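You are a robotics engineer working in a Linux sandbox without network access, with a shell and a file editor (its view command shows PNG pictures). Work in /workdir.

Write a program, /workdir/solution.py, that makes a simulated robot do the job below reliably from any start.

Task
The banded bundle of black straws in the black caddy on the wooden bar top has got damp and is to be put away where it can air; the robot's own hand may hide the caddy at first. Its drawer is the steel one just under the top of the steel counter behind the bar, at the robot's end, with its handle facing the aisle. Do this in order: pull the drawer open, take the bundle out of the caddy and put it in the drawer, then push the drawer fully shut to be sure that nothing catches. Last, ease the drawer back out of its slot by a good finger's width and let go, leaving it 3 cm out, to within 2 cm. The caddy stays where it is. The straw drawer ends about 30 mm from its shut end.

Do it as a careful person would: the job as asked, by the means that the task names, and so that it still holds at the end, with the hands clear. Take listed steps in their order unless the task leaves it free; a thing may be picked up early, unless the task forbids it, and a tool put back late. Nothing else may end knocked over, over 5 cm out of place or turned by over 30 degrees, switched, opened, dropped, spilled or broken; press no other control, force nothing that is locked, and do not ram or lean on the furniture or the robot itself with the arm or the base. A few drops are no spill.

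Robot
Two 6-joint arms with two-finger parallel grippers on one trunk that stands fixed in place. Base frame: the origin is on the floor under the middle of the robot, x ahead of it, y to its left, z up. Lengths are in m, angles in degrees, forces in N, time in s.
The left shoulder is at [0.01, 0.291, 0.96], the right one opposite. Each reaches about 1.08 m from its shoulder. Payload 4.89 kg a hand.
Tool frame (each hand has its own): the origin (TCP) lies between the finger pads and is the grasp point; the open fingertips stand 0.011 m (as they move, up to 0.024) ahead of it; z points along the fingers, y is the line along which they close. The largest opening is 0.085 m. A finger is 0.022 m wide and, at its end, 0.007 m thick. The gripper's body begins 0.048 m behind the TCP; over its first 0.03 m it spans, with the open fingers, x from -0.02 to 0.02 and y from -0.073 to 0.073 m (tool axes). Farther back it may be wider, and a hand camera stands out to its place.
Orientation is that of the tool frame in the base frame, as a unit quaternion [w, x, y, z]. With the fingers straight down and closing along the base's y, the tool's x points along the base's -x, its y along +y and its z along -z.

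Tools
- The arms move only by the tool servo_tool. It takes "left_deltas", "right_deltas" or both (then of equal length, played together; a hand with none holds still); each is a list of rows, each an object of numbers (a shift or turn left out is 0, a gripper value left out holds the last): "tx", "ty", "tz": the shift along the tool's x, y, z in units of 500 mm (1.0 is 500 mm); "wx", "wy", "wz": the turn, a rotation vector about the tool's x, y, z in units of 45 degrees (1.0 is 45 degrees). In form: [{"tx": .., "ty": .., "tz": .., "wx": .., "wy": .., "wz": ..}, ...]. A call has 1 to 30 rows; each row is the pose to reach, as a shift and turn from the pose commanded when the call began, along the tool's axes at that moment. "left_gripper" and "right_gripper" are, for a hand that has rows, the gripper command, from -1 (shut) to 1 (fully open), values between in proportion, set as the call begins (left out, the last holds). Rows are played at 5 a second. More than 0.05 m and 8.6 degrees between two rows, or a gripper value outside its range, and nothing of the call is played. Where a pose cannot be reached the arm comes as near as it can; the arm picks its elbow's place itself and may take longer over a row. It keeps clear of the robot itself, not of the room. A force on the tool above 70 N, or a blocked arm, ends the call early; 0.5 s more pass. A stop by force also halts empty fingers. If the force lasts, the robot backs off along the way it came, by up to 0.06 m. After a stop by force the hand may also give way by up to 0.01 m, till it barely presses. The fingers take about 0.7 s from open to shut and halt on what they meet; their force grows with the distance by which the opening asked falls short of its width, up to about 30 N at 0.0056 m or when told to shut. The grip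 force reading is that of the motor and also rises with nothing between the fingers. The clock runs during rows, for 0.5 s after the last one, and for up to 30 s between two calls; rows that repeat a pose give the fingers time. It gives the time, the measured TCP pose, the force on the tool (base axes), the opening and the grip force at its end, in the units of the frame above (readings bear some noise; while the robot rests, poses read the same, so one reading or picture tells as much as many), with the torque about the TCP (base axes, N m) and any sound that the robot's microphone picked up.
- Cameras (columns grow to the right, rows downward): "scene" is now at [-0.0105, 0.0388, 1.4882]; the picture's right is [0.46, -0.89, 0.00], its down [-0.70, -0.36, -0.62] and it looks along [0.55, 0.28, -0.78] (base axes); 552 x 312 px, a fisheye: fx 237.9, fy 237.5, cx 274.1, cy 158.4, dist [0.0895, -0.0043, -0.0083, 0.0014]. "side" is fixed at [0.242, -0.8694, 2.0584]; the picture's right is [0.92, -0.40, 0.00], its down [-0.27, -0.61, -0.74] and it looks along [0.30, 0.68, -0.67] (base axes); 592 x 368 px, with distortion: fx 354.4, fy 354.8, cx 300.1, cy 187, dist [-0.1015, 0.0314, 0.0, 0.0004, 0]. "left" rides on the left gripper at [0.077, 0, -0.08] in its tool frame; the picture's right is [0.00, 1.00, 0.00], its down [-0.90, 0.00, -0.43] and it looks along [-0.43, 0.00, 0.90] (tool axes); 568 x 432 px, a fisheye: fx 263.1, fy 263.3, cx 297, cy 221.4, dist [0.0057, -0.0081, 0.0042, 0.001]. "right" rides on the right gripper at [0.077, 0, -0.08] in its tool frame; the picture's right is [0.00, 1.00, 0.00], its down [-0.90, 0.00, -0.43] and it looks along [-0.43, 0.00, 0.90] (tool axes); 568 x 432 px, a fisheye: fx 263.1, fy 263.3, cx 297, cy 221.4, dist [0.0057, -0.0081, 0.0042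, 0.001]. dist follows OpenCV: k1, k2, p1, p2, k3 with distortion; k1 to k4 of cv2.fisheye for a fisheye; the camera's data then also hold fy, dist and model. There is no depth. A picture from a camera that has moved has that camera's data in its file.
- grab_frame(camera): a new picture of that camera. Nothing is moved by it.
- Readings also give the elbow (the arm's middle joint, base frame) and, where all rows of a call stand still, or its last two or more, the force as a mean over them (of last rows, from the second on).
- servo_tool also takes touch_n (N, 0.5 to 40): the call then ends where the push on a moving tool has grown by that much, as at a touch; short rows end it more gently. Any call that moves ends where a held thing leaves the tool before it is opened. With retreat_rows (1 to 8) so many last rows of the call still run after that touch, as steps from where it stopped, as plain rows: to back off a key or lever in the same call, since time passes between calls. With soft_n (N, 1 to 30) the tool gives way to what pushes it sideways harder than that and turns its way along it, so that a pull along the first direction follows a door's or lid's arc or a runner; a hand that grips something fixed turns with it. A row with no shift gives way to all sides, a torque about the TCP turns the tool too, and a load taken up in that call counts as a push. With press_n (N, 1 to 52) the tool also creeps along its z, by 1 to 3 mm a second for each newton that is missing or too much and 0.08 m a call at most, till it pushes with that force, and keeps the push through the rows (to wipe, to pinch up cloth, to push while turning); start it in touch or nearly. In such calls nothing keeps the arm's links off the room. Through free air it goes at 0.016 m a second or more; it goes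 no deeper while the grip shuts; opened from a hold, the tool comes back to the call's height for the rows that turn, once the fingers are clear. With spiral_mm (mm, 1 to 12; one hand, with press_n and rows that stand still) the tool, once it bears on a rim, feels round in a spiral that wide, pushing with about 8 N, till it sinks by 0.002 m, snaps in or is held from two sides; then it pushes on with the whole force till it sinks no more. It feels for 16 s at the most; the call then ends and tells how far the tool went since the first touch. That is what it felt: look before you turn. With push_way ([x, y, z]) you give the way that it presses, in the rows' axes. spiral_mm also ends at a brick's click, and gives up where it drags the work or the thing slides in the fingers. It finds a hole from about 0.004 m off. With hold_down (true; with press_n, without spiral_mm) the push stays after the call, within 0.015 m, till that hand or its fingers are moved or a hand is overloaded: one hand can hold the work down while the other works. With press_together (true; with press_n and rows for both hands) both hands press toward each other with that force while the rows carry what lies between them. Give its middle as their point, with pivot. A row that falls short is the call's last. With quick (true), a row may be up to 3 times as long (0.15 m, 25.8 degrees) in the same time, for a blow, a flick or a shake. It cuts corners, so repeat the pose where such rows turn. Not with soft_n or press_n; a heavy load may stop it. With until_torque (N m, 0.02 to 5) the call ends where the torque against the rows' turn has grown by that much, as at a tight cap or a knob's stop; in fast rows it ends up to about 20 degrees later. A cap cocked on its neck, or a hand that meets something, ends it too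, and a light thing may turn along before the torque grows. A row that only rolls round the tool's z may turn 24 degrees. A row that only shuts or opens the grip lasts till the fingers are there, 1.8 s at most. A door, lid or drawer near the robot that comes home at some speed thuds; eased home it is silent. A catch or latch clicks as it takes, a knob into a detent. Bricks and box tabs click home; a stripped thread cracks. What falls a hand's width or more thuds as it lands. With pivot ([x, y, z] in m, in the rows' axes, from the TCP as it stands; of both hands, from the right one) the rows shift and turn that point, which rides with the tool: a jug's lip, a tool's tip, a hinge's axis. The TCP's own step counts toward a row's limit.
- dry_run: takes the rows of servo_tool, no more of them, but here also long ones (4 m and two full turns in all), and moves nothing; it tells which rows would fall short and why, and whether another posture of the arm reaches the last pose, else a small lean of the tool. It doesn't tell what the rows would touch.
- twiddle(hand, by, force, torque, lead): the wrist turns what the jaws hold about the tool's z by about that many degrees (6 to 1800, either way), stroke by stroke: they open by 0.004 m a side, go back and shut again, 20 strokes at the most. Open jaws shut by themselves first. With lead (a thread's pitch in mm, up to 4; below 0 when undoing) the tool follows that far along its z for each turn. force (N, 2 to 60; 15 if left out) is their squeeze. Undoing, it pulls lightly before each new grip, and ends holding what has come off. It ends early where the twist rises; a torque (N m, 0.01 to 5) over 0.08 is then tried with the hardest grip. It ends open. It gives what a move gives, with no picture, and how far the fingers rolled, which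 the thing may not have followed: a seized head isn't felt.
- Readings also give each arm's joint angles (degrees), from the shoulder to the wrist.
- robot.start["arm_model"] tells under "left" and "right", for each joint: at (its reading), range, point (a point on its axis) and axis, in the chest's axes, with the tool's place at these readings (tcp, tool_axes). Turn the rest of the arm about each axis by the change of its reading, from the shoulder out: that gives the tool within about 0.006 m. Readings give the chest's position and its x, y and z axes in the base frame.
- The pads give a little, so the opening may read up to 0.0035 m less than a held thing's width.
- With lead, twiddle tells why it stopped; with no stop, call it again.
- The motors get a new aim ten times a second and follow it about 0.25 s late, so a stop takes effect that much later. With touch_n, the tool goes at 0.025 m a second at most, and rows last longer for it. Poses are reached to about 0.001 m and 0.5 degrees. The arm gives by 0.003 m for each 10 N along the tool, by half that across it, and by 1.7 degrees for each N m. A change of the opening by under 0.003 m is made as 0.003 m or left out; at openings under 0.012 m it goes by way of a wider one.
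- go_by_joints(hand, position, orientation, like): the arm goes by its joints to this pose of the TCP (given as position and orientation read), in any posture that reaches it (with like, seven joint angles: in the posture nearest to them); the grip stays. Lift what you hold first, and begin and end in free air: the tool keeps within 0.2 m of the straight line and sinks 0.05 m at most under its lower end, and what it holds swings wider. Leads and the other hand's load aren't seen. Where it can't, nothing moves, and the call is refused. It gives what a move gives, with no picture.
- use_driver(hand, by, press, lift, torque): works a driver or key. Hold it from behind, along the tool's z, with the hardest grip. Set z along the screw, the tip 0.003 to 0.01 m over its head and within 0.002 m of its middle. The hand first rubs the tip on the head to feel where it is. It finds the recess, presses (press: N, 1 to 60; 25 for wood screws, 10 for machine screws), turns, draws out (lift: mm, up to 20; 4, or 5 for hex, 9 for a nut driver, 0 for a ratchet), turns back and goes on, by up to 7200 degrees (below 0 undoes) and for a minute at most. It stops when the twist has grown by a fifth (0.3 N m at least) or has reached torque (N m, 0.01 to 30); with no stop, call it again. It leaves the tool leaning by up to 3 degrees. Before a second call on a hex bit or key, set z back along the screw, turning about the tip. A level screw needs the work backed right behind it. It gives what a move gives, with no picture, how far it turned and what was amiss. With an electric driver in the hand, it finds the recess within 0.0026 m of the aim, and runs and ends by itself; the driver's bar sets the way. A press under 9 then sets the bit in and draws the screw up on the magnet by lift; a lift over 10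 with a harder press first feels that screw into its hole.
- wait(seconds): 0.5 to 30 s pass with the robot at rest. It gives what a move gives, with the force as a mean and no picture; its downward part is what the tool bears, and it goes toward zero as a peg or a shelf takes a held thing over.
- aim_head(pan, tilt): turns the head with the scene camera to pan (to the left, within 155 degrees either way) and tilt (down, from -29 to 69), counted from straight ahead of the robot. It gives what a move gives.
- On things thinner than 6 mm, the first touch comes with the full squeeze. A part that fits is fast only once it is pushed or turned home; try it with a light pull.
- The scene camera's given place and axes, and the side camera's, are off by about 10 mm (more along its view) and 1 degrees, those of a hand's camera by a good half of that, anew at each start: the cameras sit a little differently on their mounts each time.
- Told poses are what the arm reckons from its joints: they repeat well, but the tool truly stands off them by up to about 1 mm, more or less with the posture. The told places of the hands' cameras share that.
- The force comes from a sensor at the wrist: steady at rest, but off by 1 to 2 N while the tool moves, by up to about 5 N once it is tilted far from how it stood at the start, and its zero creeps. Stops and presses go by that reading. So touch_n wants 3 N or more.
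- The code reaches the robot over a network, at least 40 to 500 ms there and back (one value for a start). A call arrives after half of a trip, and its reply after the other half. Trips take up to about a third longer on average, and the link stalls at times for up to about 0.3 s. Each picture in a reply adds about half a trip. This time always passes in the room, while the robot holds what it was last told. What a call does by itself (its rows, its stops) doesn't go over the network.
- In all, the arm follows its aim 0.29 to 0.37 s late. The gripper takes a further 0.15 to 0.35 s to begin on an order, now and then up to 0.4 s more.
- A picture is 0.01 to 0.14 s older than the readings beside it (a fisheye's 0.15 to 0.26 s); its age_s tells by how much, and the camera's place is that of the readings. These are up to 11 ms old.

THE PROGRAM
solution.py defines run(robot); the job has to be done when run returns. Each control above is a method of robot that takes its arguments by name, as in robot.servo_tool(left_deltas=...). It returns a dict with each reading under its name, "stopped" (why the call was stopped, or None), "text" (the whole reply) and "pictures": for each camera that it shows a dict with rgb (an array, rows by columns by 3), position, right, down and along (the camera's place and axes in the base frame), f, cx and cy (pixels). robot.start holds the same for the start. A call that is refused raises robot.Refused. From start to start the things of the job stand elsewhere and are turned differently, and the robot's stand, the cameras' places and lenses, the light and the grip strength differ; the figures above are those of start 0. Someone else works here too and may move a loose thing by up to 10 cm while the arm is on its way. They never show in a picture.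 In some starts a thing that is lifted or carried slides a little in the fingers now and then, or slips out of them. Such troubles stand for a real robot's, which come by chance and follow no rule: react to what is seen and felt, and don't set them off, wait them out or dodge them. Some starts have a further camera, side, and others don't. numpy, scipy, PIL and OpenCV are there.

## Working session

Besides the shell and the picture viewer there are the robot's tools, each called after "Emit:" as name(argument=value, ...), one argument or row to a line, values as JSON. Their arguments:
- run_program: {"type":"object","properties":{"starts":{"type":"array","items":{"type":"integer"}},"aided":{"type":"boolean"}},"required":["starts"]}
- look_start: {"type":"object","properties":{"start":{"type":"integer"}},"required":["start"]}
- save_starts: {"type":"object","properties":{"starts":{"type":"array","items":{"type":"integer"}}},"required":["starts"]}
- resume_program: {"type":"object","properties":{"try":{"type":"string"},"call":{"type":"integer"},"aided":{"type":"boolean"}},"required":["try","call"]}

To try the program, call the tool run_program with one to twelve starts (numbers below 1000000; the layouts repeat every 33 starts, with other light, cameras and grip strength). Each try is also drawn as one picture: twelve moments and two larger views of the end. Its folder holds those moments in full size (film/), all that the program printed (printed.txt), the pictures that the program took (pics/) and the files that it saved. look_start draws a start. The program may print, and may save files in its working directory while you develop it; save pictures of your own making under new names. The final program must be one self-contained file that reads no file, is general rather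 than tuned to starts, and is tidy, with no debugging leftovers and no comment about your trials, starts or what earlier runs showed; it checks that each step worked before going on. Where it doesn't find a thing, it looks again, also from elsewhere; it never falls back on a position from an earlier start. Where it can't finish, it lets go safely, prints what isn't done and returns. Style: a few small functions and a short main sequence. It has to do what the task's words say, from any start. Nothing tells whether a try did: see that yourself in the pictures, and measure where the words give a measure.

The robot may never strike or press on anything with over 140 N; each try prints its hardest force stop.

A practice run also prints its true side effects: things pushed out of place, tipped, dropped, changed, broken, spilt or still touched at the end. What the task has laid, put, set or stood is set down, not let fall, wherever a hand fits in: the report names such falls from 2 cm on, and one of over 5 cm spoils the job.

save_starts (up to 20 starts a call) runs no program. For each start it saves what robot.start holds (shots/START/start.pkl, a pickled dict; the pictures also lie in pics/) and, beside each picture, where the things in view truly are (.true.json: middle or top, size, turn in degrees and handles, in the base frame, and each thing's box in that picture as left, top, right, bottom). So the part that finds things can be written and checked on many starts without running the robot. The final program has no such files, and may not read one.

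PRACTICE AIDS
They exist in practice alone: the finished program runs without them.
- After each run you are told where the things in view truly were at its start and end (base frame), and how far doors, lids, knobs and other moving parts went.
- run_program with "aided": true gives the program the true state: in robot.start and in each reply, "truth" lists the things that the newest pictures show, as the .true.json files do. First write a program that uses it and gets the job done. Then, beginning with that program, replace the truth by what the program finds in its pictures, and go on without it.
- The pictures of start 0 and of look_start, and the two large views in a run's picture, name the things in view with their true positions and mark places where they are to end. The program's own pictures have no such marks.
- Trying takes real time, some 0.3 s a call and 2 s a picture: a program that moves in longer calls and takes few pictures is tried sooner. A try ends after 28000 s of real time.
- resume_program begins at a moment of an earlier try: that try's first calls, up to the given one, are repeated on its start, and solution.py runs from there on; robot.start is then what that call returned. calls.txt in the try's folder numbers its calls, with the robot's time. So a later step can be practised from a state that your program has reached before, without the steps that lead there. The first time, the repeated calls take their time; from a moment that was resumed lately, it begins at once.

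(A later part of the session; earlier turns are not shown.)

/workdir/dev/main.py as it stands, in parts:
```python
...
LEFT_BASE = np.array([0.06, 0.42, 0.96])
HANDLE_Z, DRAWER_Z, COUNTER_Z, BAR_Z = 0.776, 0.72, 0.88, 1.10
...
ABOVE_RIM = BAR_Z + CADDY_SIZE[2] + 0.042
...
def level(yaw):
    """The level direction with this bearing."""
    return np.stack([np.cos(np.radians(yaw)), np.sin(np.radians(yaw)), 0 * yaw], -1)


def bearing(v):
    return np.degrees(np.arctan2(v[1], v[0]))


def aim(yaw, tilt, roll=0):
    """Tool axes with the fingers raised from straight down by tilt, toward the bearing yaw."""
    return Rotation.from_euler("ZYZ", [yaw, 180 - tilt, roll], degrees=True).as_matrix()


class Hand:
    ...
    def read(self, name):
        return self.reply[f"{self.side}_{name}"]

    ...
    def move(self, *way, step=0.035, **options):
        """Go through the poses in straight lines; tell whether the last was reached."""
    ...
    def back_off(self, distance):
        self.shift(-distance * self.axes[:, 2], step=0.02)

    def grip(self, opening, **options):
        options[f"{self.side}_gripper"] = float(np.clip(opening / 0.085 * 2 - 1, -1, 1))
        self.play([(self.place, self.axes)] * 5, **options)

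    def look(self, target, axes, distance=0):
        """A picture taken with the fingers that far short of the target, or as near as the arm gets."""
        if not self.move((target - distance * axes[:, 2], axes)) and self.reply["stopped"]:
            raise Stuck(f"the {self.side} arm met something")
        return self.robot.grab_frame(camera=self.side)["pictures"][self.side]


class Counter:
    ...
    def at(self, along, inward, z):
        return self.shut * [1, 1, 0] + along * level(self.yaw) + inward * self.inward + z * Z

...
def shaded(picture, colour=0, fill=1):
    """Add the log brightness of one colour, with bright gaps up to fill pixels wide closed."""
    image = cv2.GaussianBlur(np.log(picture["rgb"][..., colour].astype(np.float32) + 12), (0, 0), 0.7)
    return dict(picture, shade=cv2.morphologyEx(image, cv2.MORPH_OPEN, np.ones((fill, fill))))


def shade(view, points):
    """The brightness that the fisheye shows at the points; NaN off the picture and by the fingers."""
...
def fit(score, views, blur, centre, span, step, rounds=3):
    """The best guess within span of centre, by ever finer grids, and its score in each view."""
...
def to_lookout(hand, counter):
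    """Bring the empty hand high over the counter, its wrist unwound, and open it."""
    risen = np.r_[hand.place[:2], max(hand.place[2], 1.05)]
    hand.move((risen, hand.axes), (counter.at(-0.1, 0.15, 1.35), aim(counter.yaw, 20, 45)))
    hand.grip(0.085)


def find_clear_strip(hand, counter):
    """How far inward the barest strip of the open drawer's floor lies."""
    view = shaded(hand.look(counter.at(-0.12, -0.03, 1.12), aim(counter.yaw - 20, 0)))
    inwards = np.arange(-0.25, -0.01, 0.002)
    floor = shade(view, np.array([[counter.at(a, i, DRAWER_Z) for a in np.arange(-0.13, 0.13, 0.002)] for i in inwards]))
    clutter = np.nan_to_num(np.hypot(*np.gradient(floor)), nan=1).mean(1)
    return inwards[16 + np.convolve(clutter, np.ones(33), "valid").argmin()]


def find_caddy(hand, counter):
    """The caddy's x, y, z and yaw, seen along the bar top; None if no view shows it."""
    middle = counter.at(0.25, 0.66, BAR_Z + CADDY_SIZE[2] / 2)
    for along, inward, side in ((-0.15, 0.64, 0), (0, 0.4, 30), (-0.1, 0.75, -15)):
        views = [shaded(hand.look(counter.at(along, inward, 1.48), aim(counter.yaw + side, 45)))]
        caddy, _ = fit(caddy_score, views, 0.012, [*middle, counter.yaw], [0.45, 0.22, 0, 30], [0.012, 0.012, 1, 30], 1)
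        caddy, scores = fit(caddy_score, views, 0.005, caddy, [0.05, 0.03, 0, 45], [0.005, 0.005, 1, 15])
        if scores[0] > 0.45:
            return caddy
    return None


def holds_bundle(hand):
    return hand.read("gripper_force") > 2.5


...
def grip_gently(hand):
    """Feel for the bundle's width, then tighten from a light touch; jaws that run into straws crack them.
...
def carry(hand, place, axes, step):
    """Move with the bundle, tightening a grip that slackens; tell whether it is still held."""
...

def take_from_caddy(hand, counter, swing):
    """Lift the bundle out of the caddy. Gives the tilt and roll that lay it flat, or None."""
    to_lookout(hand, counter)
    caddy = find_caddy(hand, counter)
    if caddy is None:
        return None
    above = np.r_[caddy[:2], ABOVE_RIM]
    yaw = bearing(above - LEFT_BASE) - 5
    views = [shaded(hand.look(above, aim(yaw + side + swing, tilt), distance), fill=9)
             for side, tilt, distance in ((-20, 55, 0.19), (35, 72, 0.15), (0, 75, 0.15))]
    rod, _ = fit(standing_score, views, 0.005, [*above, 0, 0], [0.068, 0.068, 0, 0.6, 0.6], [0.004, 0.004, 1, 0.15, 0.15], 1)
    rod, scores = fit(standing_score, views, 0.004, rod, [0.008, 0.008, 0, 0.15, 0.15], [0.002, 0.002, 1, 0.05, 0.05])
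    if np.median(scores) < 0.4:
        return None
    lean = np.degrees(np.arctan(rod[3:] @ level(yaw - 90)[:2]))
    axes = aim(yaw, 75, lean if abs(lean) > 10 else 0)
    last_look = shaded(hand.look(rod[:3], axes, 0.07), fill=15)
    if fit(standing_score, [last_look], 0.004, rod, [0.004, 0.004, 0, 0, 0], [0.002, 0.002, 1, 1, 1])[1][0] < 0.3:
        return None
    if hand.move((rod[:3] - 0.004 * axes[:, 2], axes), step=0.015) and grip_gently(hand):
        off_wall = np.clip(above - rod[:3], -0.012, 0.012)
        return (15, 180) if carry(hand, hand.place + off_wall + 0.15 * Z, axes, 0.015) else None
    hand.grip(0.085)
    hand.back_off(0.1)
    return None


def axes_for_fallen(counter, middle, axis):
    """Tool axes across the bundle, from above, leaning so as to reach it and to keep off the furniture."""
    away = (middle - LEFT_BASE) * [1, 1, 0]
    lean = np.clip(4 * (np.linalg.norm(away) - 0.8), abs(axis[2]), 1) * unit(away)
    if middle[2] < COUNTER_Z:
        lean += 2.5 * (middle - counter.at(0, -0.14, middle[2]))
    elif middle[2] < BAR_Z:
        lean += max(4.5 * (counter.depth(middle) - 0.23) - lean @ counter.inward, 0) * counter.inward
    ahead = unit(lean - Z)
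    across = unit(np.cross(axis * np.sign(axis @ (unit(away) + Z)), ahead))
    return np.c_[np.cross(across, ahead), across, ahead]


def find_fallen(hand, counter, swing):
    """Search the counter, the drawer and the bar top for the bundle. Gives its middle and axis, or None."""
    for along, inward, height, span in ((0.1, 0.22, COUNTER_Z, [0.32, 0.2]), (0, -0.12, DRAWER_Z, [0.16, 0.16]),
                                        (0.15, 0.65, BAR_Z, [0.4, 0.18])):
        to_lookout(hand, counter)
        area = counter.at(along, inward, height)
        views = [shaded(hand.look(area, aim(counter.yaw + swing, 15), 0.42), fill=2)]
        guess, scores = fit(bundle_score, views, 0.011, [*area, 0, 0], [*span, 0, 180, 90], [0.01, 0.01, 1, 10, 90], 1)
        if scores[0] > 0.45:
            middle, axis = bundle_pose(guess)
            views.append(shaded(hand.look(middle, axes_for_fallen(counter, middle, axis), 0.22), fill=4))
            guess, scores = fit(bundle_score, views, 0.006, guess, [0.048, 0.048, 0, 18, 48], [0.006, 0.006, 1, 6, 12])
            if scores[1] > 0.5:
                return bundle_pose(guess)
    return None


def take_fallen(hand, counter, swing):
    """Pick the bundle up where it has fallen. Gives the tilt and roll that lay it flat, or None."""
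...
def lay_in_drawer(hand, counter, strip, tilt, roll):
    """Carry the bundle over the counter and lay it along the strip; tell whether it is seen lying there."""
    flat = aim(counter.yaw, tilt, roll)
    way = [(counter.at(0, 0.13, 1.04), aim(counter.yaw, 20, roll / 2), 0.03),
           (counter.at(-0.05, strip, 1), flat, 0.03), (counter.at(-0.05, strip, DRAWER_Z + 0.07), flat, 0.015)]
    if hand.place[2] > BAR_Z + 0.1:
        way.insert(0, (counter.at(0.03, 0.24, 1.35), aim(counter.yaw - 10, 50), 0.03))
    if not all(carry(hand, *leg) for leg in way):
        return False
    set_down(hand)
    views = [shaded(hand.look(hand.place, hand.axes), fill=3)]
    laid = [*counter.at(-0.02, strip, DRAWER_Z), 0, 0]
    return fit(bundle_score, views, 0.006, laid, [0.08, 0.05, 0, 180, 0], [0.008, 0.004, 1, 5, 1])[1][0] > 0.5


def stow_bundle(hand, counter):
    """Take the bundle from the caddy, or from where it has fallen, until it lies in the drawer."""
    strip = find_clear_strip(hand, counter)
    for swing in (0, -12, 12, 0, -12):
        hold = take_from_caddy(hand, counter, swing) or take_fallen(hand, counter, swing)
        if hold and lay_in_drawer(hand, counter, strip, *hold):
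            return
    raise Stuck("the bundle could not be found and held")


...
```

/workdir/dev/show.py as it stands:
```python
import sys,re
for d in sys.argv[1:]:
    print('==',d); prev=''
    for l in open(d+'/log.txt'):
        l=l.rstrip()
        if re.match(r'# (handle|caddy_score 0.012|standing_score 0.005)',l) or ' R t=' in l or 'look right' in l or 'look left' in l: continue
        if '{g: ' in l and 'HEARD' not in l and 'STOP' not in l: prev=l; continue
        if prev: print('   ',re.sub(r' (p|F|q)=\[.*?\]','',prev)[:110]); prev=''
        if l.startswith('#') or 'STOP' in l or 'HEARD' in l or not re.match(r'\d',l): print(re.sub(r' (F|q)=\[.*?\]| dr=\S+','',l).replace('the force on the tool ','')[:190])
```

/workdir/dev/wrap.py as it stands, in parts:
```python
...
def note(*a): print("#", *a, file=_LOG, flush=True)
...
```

View /workdir/runs/025_start70/film.png

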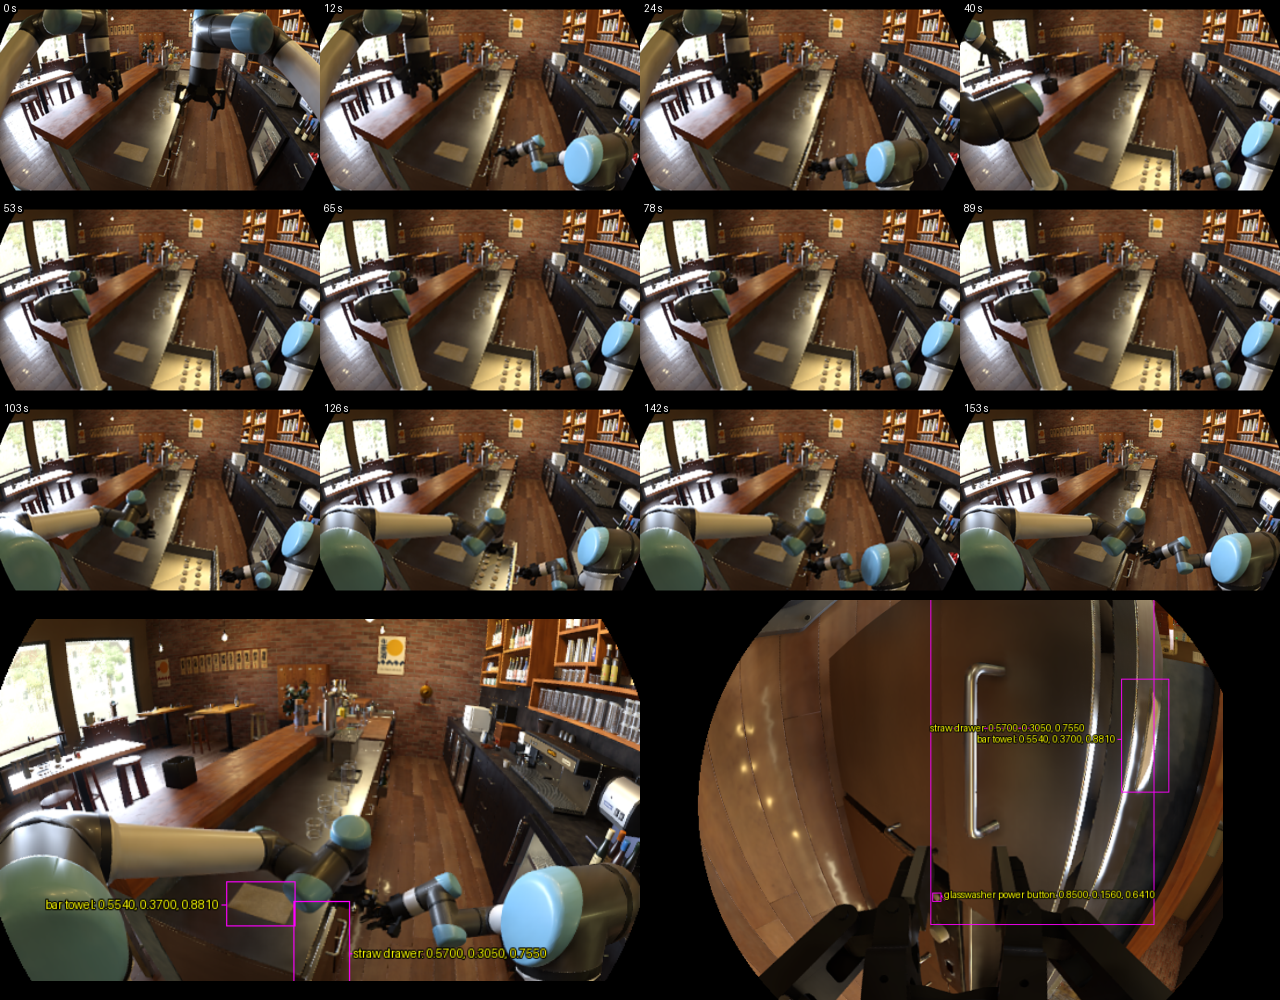

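```bash
cd /workdir/dev && cp main.py main_v2.py && python3 - <<'E'
s=open('main.py').read()
old=s[s.index("def take_from_caddy("):s.index("def axes_for_fallen(")]
new='''def take_standing(hand, rod, above):
    """Lift the bundle out of the caddy. Gives the tilt and roll that lay it flat, or None."""
    yaw = reach_bearing(above)
    lean = np.degrees(np.arctan(rod[3:] @ level(yaw - 90)[:2]))
    axes = aim(yaw, 75, lean if abs(lean) > 10 else 0)
    last_look = shaded(hand.look(rod[:3], axes, 0.07), fill=15)
    _, scores = fit(standing_score, [last_look], 0.004, rod, [0.004, 0.004, 0, 0, 0], [0.002, 0.002, 1, 1, 1])
    if scores[0] > 0.3 and hand.move((rod[:3] - 0.004 * axes[:, 2], axes), step=0.015) and grip_gently(hand):
        off_wall = np.clip(above - rod[:3], -0.012, 0.012)
        return (15, 180) if carry(hand, hand.place + off_wall + 0.15 * Z, axes, 0.015) else None
    hand.grip(0.085)
    hand.back_off(0.1)
    return None


'''
s=s.replace(old,new)
find='''def reach_bearing(place):
    return bearing(place - LEFT_BASE) - 5


def find_standing(hand, counter, swing):
    """The bundle in the caddy, as for standing_score, and the point above the caddy's middle; or None."""
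    to_lookout(hand, counter)
    caddy = find_caddy(hand, counter)
    if caddy is None:
        return None
    above = np.r_[caddy[:2], ABOVE_RIM]
    views = [shaded(hand.look(above, aim(reach_bearing(above) + side + swing, tilt), distance), fill=9)
             for side, tilt, distance in ((-20, 55, 0.19), (35, 72, 0.15), (0, 75, 0.15))]
    rod, _ = fit(standing_score, views, 0.005, [*above, 0, 0],
                 [0.068, 0.068, 0, 0.6, 0.6], [0.004, 0.004, 1, 0.15, 0.15], rounds=1)
    rod, scores = fit(standing_score, views, 0.004, rod, [0.008, 0.008, 0, 0.15, 0.15], [0.002, 0.002, 1, 0.05, 0.05])
    return (rod, above) if np.median(scores) > 0.4 else None


def holds_bundle(hand):'''
s=s.replace("def holds_bundle(hand):",find)
old=s[s.index("    for swing in (0, -12, 12, 0, -12):"):s.index("        if hold and lay_in_drawer")]
new='''    for attempt, swing in enumerate((0, -12, 12, 0, -12)):
        standing = find_standing(hand, counter, swing)
        if standing:
            hold = take_standing(hand, *standing)
        else:
            hold = take_fallen(hand, counter, swing) if attempt else None
'''
s=s.replace(old,new)
s=s.replace('''    floor = shade(view, np.array([[counter.at(a, i, DRAWER_Z) for a in np.arange(-0.13, 0.13, 0.002)] for i in inwards]))
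''','''    alongs = np.arange(-0.13, 0.13, 0.002)
    floor = shade(view, np.array([[counter.at(a, i, DRAWER_Z) for a in alongs] for i in inwards]))
''')
s=s.replace('''        caddy, _ = fit(caddy_score, views, 0.012, [*middle, counter.yaw], [0.45, 0.22, 0, 30], [0.012, 0.012, 1, 30], 1)
''','''        caddy, _ = fit(caddy_score, views, 0.012, [*middle, counter.yaw],
                       [0.45, 0.22, 0, 30], [0.012, 0.012, 1, 30], rounds=1)
''')
s=s.replace('''        guess, scores = fit(bundle_score, views, 0.011, [*area, 0, 0], [*span, 0, 180, 90], [0.01, 0.01, 1, 10, 90], 1)
''','''        guess, scores = fit(bundle_score, views, 0.011, [*area, 0, 0],
                            [*span, 0, 180, 90], [0.01, 0.01, 1, 10, 90], rounds=1)
''')
s=s.replace('''    return fit(bundle_score, views, 0.006, laid, [0.08, 0.05, 0, 180, 0], [0.008, 0.004, 1, 5, 1])[1][0] > 0.5
''','''    _, scores = fit(bundle_score, views, 0.006, laid, [0.08, 0.05, 0, 180, 0], [0.008, 0.004, 1, 5, 1])
    return scores[0] > 0.5
''')
open('main.py','w').write(s)
E
awk 'length>120' main.py; python3 -m pyflakes main.py 2>&1 | head
cat > moved.py <<'E'

_fs, _fc, _n = find_standing, find_caddy, [0]
def find_standing(hand, counter, swing):
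    r = _fs(hand, counter, swing)
    if r and _n[0] == 1:
        r[0][:2] += [-0.02, -0.06]; note("TEST moved after the views")
    _n[0] += 1
    return r
def find_caddy(hand, counter):
    r = _fc(hand, counter)
    if _n[0] == 0:
        r[:2] += [-0.03, 0.09]; note("TEST moved before the views")
    return r
E
cat main.py wrap.py moved.py > ../solution.py
```

```text
python3.13: No module named pyflakes
```

Emit:
run_program(
  starts=[74,75,76],
  aided=true,
)

```text
start 74: the program ran to its end; ended at 223 s after 98 calls; force stops 0; side effects: none; picture: runs/026_start74/film.png
truly, at the start (base frame, m): straw drawer middle [0.57, 0.132, 0.755], slid to 0.0 (shut 0.0, open 0.36); banded straw bundle middle [0.839, 0.725, 1.209], turned -179.0 degrees
truly, at the end (base frame, m): straw drawer middle [0.57, 0.104, 0.755], slid to 0.0281 (shut 0.0, open 0.36); banded straw bundle middle [0.57, 0.216, 0.738], turned -88.0 degrees; tea light middle [0.601, 0.052, 0.727], turned -178.0 degrees; tea light middle [0.66, 0.051, 0.727], turned -180.0 degrees; tea light middle [0.54, 0.051, 0.727], turned -176.0 degrees; tea light middle [0.72, 0.052, 0.727], turned -176.0 degrees; tea light middle [0.481, 0.052, 0.727], turned 172.0 degrees; bar towel middle [0.554, 0.17, 0.881], its own corners [[0.611, 0.271, 0.881], [0.608, 0.27, 0.883], [0.607, 0.071, 0.883], [0.609, 0.07, 0.881]], 55% lying open; tea light middle [0.421, 0.052, 0.727], turned 179.0 degrees; tea light middle [0.6, 0.141, 0.727], turned -178.0 degrees; tea light middle [0.66, 0.141, 0.727], turned -173.0 degrees; tea light middle [0.54, 0.141, 0.727], turned -177.0 degrees; tea light middle [0.72, 0.142, 0.727], turned 179.0 degrees; tea light middle [0.481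, 0.142, 0.727], turned -177.0 degrees; tea light middle [0.42, 0.142, 0.727], turned -180.0 degrees; glasswasher program dial middle [0.95, -0.053, 0.647], turned to 0.0 degrees (shut 0.0, open 240.0)
truly, parts that move: straw drawer slides from 0 (shut) to 360 (open) mm: 0 at the start, 0 to 352.1 on the way, 28.1 at the end; glasswasher program dial turns from 0 (shut) to 240 (open) degrees: 0 at the start, 0 to 0 on the way, 0 at the end; glasswasher power button slides from 0 (shut) to 2 (open) mm: -0 at the start, -0 to -0 on the way, -0 at the end; cleaning cupboard door turns from 0 (shut) to 100 (open) degrees: 0 at the start, 0 to 0 on the way, 0 at the end

start 75: the program ran to its end; ended at 217 s after 90 calls; force stops 0; side effects: none; picture: runs/026_start75/film.png
truly, at the start (base frame, m): straw drawer middle [0.67, 0.032, 0.755], slid to 0.0 (shut 0.0, open 0.36); banded straw bundle middle [0.939, 0.503, 1.209], turned -179.0 degrees
truly, at the end (base frame, m): straw drawer middle [0.67, 0.004, 0.755], slid to 0.0279 (shut 0.0, open 0.36); banded straw bundle middle [0.67, 0.11, 0.738], turned -89.0 degrees; tea light middle [0.701, -0.048, 0.727], turned -178.0 degrees; tea light middle [0.76, -0.049, 0.727], turned -180.0 degrees; tea light middle [0.64, -0.049, 0.727], turned -176.0 degrees; tea light middle [0.82, -0.048, 0.727], turned -176.0 degrees; tea light middle [0.58, -0.048, 0.727], turned 172.0 degrees; bar towel middle [0.654, 0.07, 0.881], its own corners [[0.711, 0.171, 0.881], [0.708, 0.17, 0.883], [0.707, -0.029, 0.883], [0.709, -0.03, 0.881]], 55% lying open; tea light middle [0.521, -0.048, 0.727], turned 179.0 degrees; tea light middle [0.7, 0.041, 0.727], turned -178.0 degrees; tea light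 middle [0.76, 0.041, 0.727], turned -173.0 degrees; tea light middle [0.64, 0.041, 0.727], turned -177.0 degrees; tea light middle [0.82, 0.042, 0.727], turned 179.0 degrees; tea light middle [0.58, 0.042, 0.727], turned -177.0 degrees; tea light middle [0.52, 0.042, 0.727], turned -180.0 degrees; glasswasher program dial middle [1.05, -0.153, 0.647], turned to 0.0 degrees (shut 0.0, open 240.0)
truly, parts that move: straw drawer slides from 0 (shut) to 360 (open) mm: 0 at the start, 0 to 352.9 on the way, 27.9 at the end; glasswasher program dial turns from 0 (shut) to 240 (open) degrees: 0 at the start, 0 to 0 on the way, 0 at the end; glasswasher power button slides from 0 (shut) to 2 (open) mm: -0 at the start, -0 to -0 on the way, -0 at the end; cleaning cupboard door turns from 0 (shut) to 100 (open) degrees: 0 at the start, 0 to 0 on the way, 0 at the end

start 76: the program ran to its end; ended at 187 s after 91 calls; force stops 0; side effects: none; picture: runs/026_start76/film.png
truly, at the start (base frame, m): straw drawer middle [0.57, 0.132, 0.755], slid to 0.0 (shut 0.0, open 0.36); banded straw bundle middle [1.005, 0.528, 1.209], turned -179.0 degrees
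truly, at the end (base frame, m): straw drawer middle [0.57, 0.104, 0.755], slid to 0.028 (shut 0.0, open 0.36); banded straw bundle middle [0.56, 0.21, 0.738], turned -88.0 degrees; tea light middle [0.601, 0.052, 0.727], turned -178.0 degrees; tea light middle [0.54, 0.051, 0.727], turned -176.0 degrees; tea light middle [0.66, 0.051, 0.727], turned -180.0 degrees; tea light middle [0.481, 0.052, 0.727], turned 172.0 degrees; tea light middle [0.72, 0.052, 0.727], turned -176.0 degrees; bar towel middle [0.554, 0.17, 0.881], its own corners [[0.611, 0.271, 0.881], [0.608, 0.27, 0.883], [0.607, 0.071, 0.883], [0.609, 0.07, 0.881]], 55% lying open; tea light middle [0.421, 0.052, 0.727], turned 179.0 degrees; tea light middle [0.6, 0.141, 0.727], turned -178.0 degrees; tea light middle [0.54, 0.141, 0.727], turned -177.0 degrees; tea light middle [0.66, 0.141, 0.727], turned -173.0 degrees; glasswasher power button middle [0.85, -0.044, 0.641], slid to -0.0 (shut 0.0, open 0.002); tea light middle [0.481, 0.142, 0.727], turned -177.0 degrees; tea light middle [0.72, 0.142, 0.727], turned 179.0 degrees; tea light middle [0.42, 0.142, 0.727], turned -180.0 degrees
truly, parts that move: straw drawer slides from 0 (shut) to 360 (open) mm: 0 at the start, 0 to 353.8 on the way, 28 at the end; glasswasher program dial turns from 0 (shut) to 240 (open) degrees: 0 at the start, 0 to 0 on the way, 0 at the end; glasswasher power button slides from 0 (shut) to 2 (open) mm: -0 at the start, -0 to -0 on the way, -0 at the end; cleaning cupboard door turns from 0 (shut) to 100 (open) degrees: 0 at the start, 0 to 0 on the way, 0 at the end
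```

```bash
cd /workdir/dev && python3 show.py ../runs/026_* | cut -c1-170
```

```text
== ../runs/026_start74
# strip -0.04399999999999982
    19 L t=38 5 {g: 0.085} op=0.0851 gf=0.1 B=[0.839, 0.725, 1.209] tilt=0 yaw=-179.0 dr=0.352
# caddy_score 0.005 [ 0.8751  0.7558  1.1575 -0.0325] [0.57] 0.0s
# TEST moved before the views
# standing_score 0.004 [0.9096 0.8353 1.257  0.     0.0625] [0.11 0.28 0.02] 0.1s
    29 L t=62 5 {g: 0.085} op=0.0851 gf=0.0 B=[0.839, 0.725, 1.209] tilt=0 yaw=-179.0 dr=0.3521
# caddy_score 0.005 [ 0.8738  0.7558  1.1575 -0.0325] [0.58] 0.0s
# standing_score 0.004 [ 0.8323  0.7303  1.257  -0.0375  0.0125] [0.62 0.65 0.83] 0.1s
# TEST moved after the views
# standing_score 0.004 [ 0.8193  0.6708  1.257  -0.0375  0.0125] [-0.01] 0.0s
    40 L t=83 5 {g: 0.085} op=0.0851 gf=0.2 B=[0.839, 0.725, 1.209] tilt=0 yaw=-179.0 dr=0.352
    43 L t=91 5 {g: 0.085} op=0.0851 gf=0.0 B=[0.839, 0.725, 1.209] tilt=0 yaw=-179.0 dr=0.352
# caddy_score 0.005 [ 0.8526  0.7495  1.1575 -0.0325] [0.56] 0.0s
# standing_score 0.004 [0.8316 0.727  1.257  0.075  0.1   ] [0.64 0.87 0.82] 0.1s
# standing_score 0.004 [0.8386 0.731  1.257  0.075  0.1   ] [0.71] 0.0s
    69 L t=142 5 {g: 0.0404} op=0.0403 gf=0.0 B=[0.837, 0.728, 1.209] tilt=0 yaw=175.0 dr=0.3518
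70 L t=145 5 {g: 0.0354} p=[0.828, 0.7256, 1.2585] op=0.0352 gf=0.2 B=[0.838, 0.728, 1.209] tilt=0 yaw=175.0 STOP in row 5 (left hand): the held thing left the tool; the 
    77 L t=159 5 {g: 0.0308} op=0.0344 gf=12.6 B=[0.838, 0.729, 1.209] tilt=0 yaw=175.0 dr=0.3518
83 L t=183 24 {touch_n: 4} p=[0.5223, -0.1077, 0.7501] op=0.0344 gf=12.9 B=[0.57, -0.108, 0.738] tilt=89 yaw=-88.0 STOP in row 16 (left hand): changed by as much as was a
    84 L t=185 5 {g: 0.056} op=0.0562 gf=0.1 B=[0.57, -0.108, 0.738] tilt=89 yaw=-88.0 dr=0.3518
# bundle_score 0.006 [ 0.5607 -0.1091  0.72    0.      0.    ] [0.97] 0.2s
== ../runs/026_start75
# strip -0.04399999999999982
    19 L t=42 5 {g: 0.085} op=0.085 gf=0.2 B=[0.939, 0.503, 1.209] tilt=0 yaw=-179.0 dr=0.3524
# caddy_score 0.005 [0.9509 0.5262 1.1575 3.7337] [0.73] 0.0s
# TEST moved before the views
# standing_score 0.004 [ 0.8669  0.5752  1.257  -0.025   0.0875] [0.13 0.3  0.04] 0.1s
    29 L t=66 5 {g: 0.085} op=0.085 gf=0.0 B=[0.939, 0.503, 1.209] tilt=0 yaw=-179.0 dr=0.3526
# caddy_score 0.005 [0.9509 0.5262 1.1575 3.7337] [0.74] 0.0s
# standing_score 0.004 [ 0.9394  0.5022  1.257  -0.0375 -0.0375] [0.54 0.82 0.87] 0.1s
# TEST moved after the views
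# standing_score 0.004 [ 0.9179  0.4417  1.257  -0.0375 -0.0375] [0.06] 0.0s
    40 L t=88 5 {g: 0.085} op=0.085 gf=0.0 B=[0.939, 0.503, 1.209] tilt=0 yaw=-179.0 dr=0.3527
    43 L t=96 5 {g: 0.085} op=0.085 gf=0.0 B=[0.939, 0.503, 1.209] tilt=0 yaw=-179.0 dr=0.3527
# caddy_score 0.005 [0.9496 0.5262 1.1575 3.7337] [0.74] 0.0s
# standing_score 0.004 [ 0.9401  0.5052  1.257  -0.0125 -0.0875] [0.79 0.65 0.7 ] 0.1s
# standing_score 0.004 [ 0.9471  0.5052  1.257  -0.0125 -0.0875] [0.74] 0.0s
    69 L t=150 5 {g: 0.0346} op=0.0382 gf=14.6 B=[0.938, 0.504, 1.209] tilt=0 yaw=-179.0 dr=0.3529
75 L t=174 24 {touch_n: 4} p=[0.6221, -0.2078, 0.7452] op=0.0382 gf=14.3 B=[0.67, -0.208, 0.743] tilt=90 yaw=-117.0 STOP in row 18 (left hand): changed by as much as was 
    76 L t=176 5 {g: 0.056} op=0.0566 gf=0.1 B=[0.669, -0.215, 0.738] tilt=89 yaw=-89.0 dr=0.3529
# bundle_score 0.006 [ 0.6617 -0.2107  0.72   -1.25    0.    ] [0.91] 0.2s
== ../runs/026_start76
# strip -0.04399999999999982
    19 L t=35 5 {g: 0.085} op=0.0852 gf=0.1 B=[1.005, 0.528, 1.209] tilt=0 yaw=-179.0 dr=0.3533
# caddy_score 0.005 [ 1.0208  0.5493  1.1575 -0.0814] [0.77] 0.0s
# TEST moved before the views
# standing_score 0.004 [0.9418 0.6133 1.257  0.     0.    ] [0.18 0.33 0.14] 0.1s
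    29 L t=54 5 {g: 0.085} op=0.0852 gf=0.2 B=[1.005, 0.528, 1.209] tilt=0 yaw=-179.0 dr=0.3536
# caddy_score 0.005 [ 1.0158  0.5468  1.1575 -0.0814] [0.76] 0.0s
# standing_score 0.004 [ 1.0083  0.5278  1.257  -0.075   0.075 ] [0.44 0.9  0.85] 0.1s
# TEST moved after the views
# standing_score 0.004 [ 0.9818  0.4728  1.257  -0.075   0.075 ] [-0.04] 0.0s
    40 L t=70 5 {g: 0.085} op=0.0852 gf=0.0 B=[1.005, 0.528, 1.209] tilt=0 yaw=-179.0 dr=0.3536
    43 L t=78 5 {g: 0.085} op=0.0852 gf=0.1 B=[1.005, 0.528, 1.209] tilt=0 yaw=-179.0 dr=0.3536
# caddy_score 0.005 [ 1.0121  0.5468  1.1575 -0.0814] [0.76] 0.0s
# standing_score 0.004 [1.0071 0.5268 1.257  0.125  0.05  ] [0.81 0.79 0.73] 0.1s
# standing_score 0.004 [1.0101 0.5283 1.257  0.125  0.05  ] [0.72] 0.0s
    70 L t=127 5 {g: 0.0337} op=0.0387 gf=11.5 B=[1.005, 0.525, 1.209] tilt=1 yaw=179.0 dr=0.3537
76 L t=149 24 {touch_n: 4} p=[0.5116, -0.1068, 0.7447] op=0.0387 gf=10.7 B=[0.56, -0.108, 0.743] tilt=90 yaw=-99.0 STOP in row 18 (left hand): changed by as much as was a
    77 L t=151 5 {g: 0.056} op=0.0564 gf=0.2 B=[0.559, -0.115, 0.738] tilt=89 yaw=-88.0 dr=0.3538
# bundle_score 0.006 [ 0.5648 -0.1143  0.72    1.25    0.    ] [0.97] 0.2s
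```

```bash
cd /workdir/dev && cp main.py ../solution.py && grep -n "truth\|open(\|pickle\|print(" ../solution.py; md5sum ../solution.py
```

```text
517:        print(f"Stopped: {trouble}. Not done: {', '.join(to_do)}.")
dc7a6d9fc5fd7e64b23ff9b67919bc8d  ../solution.py
```

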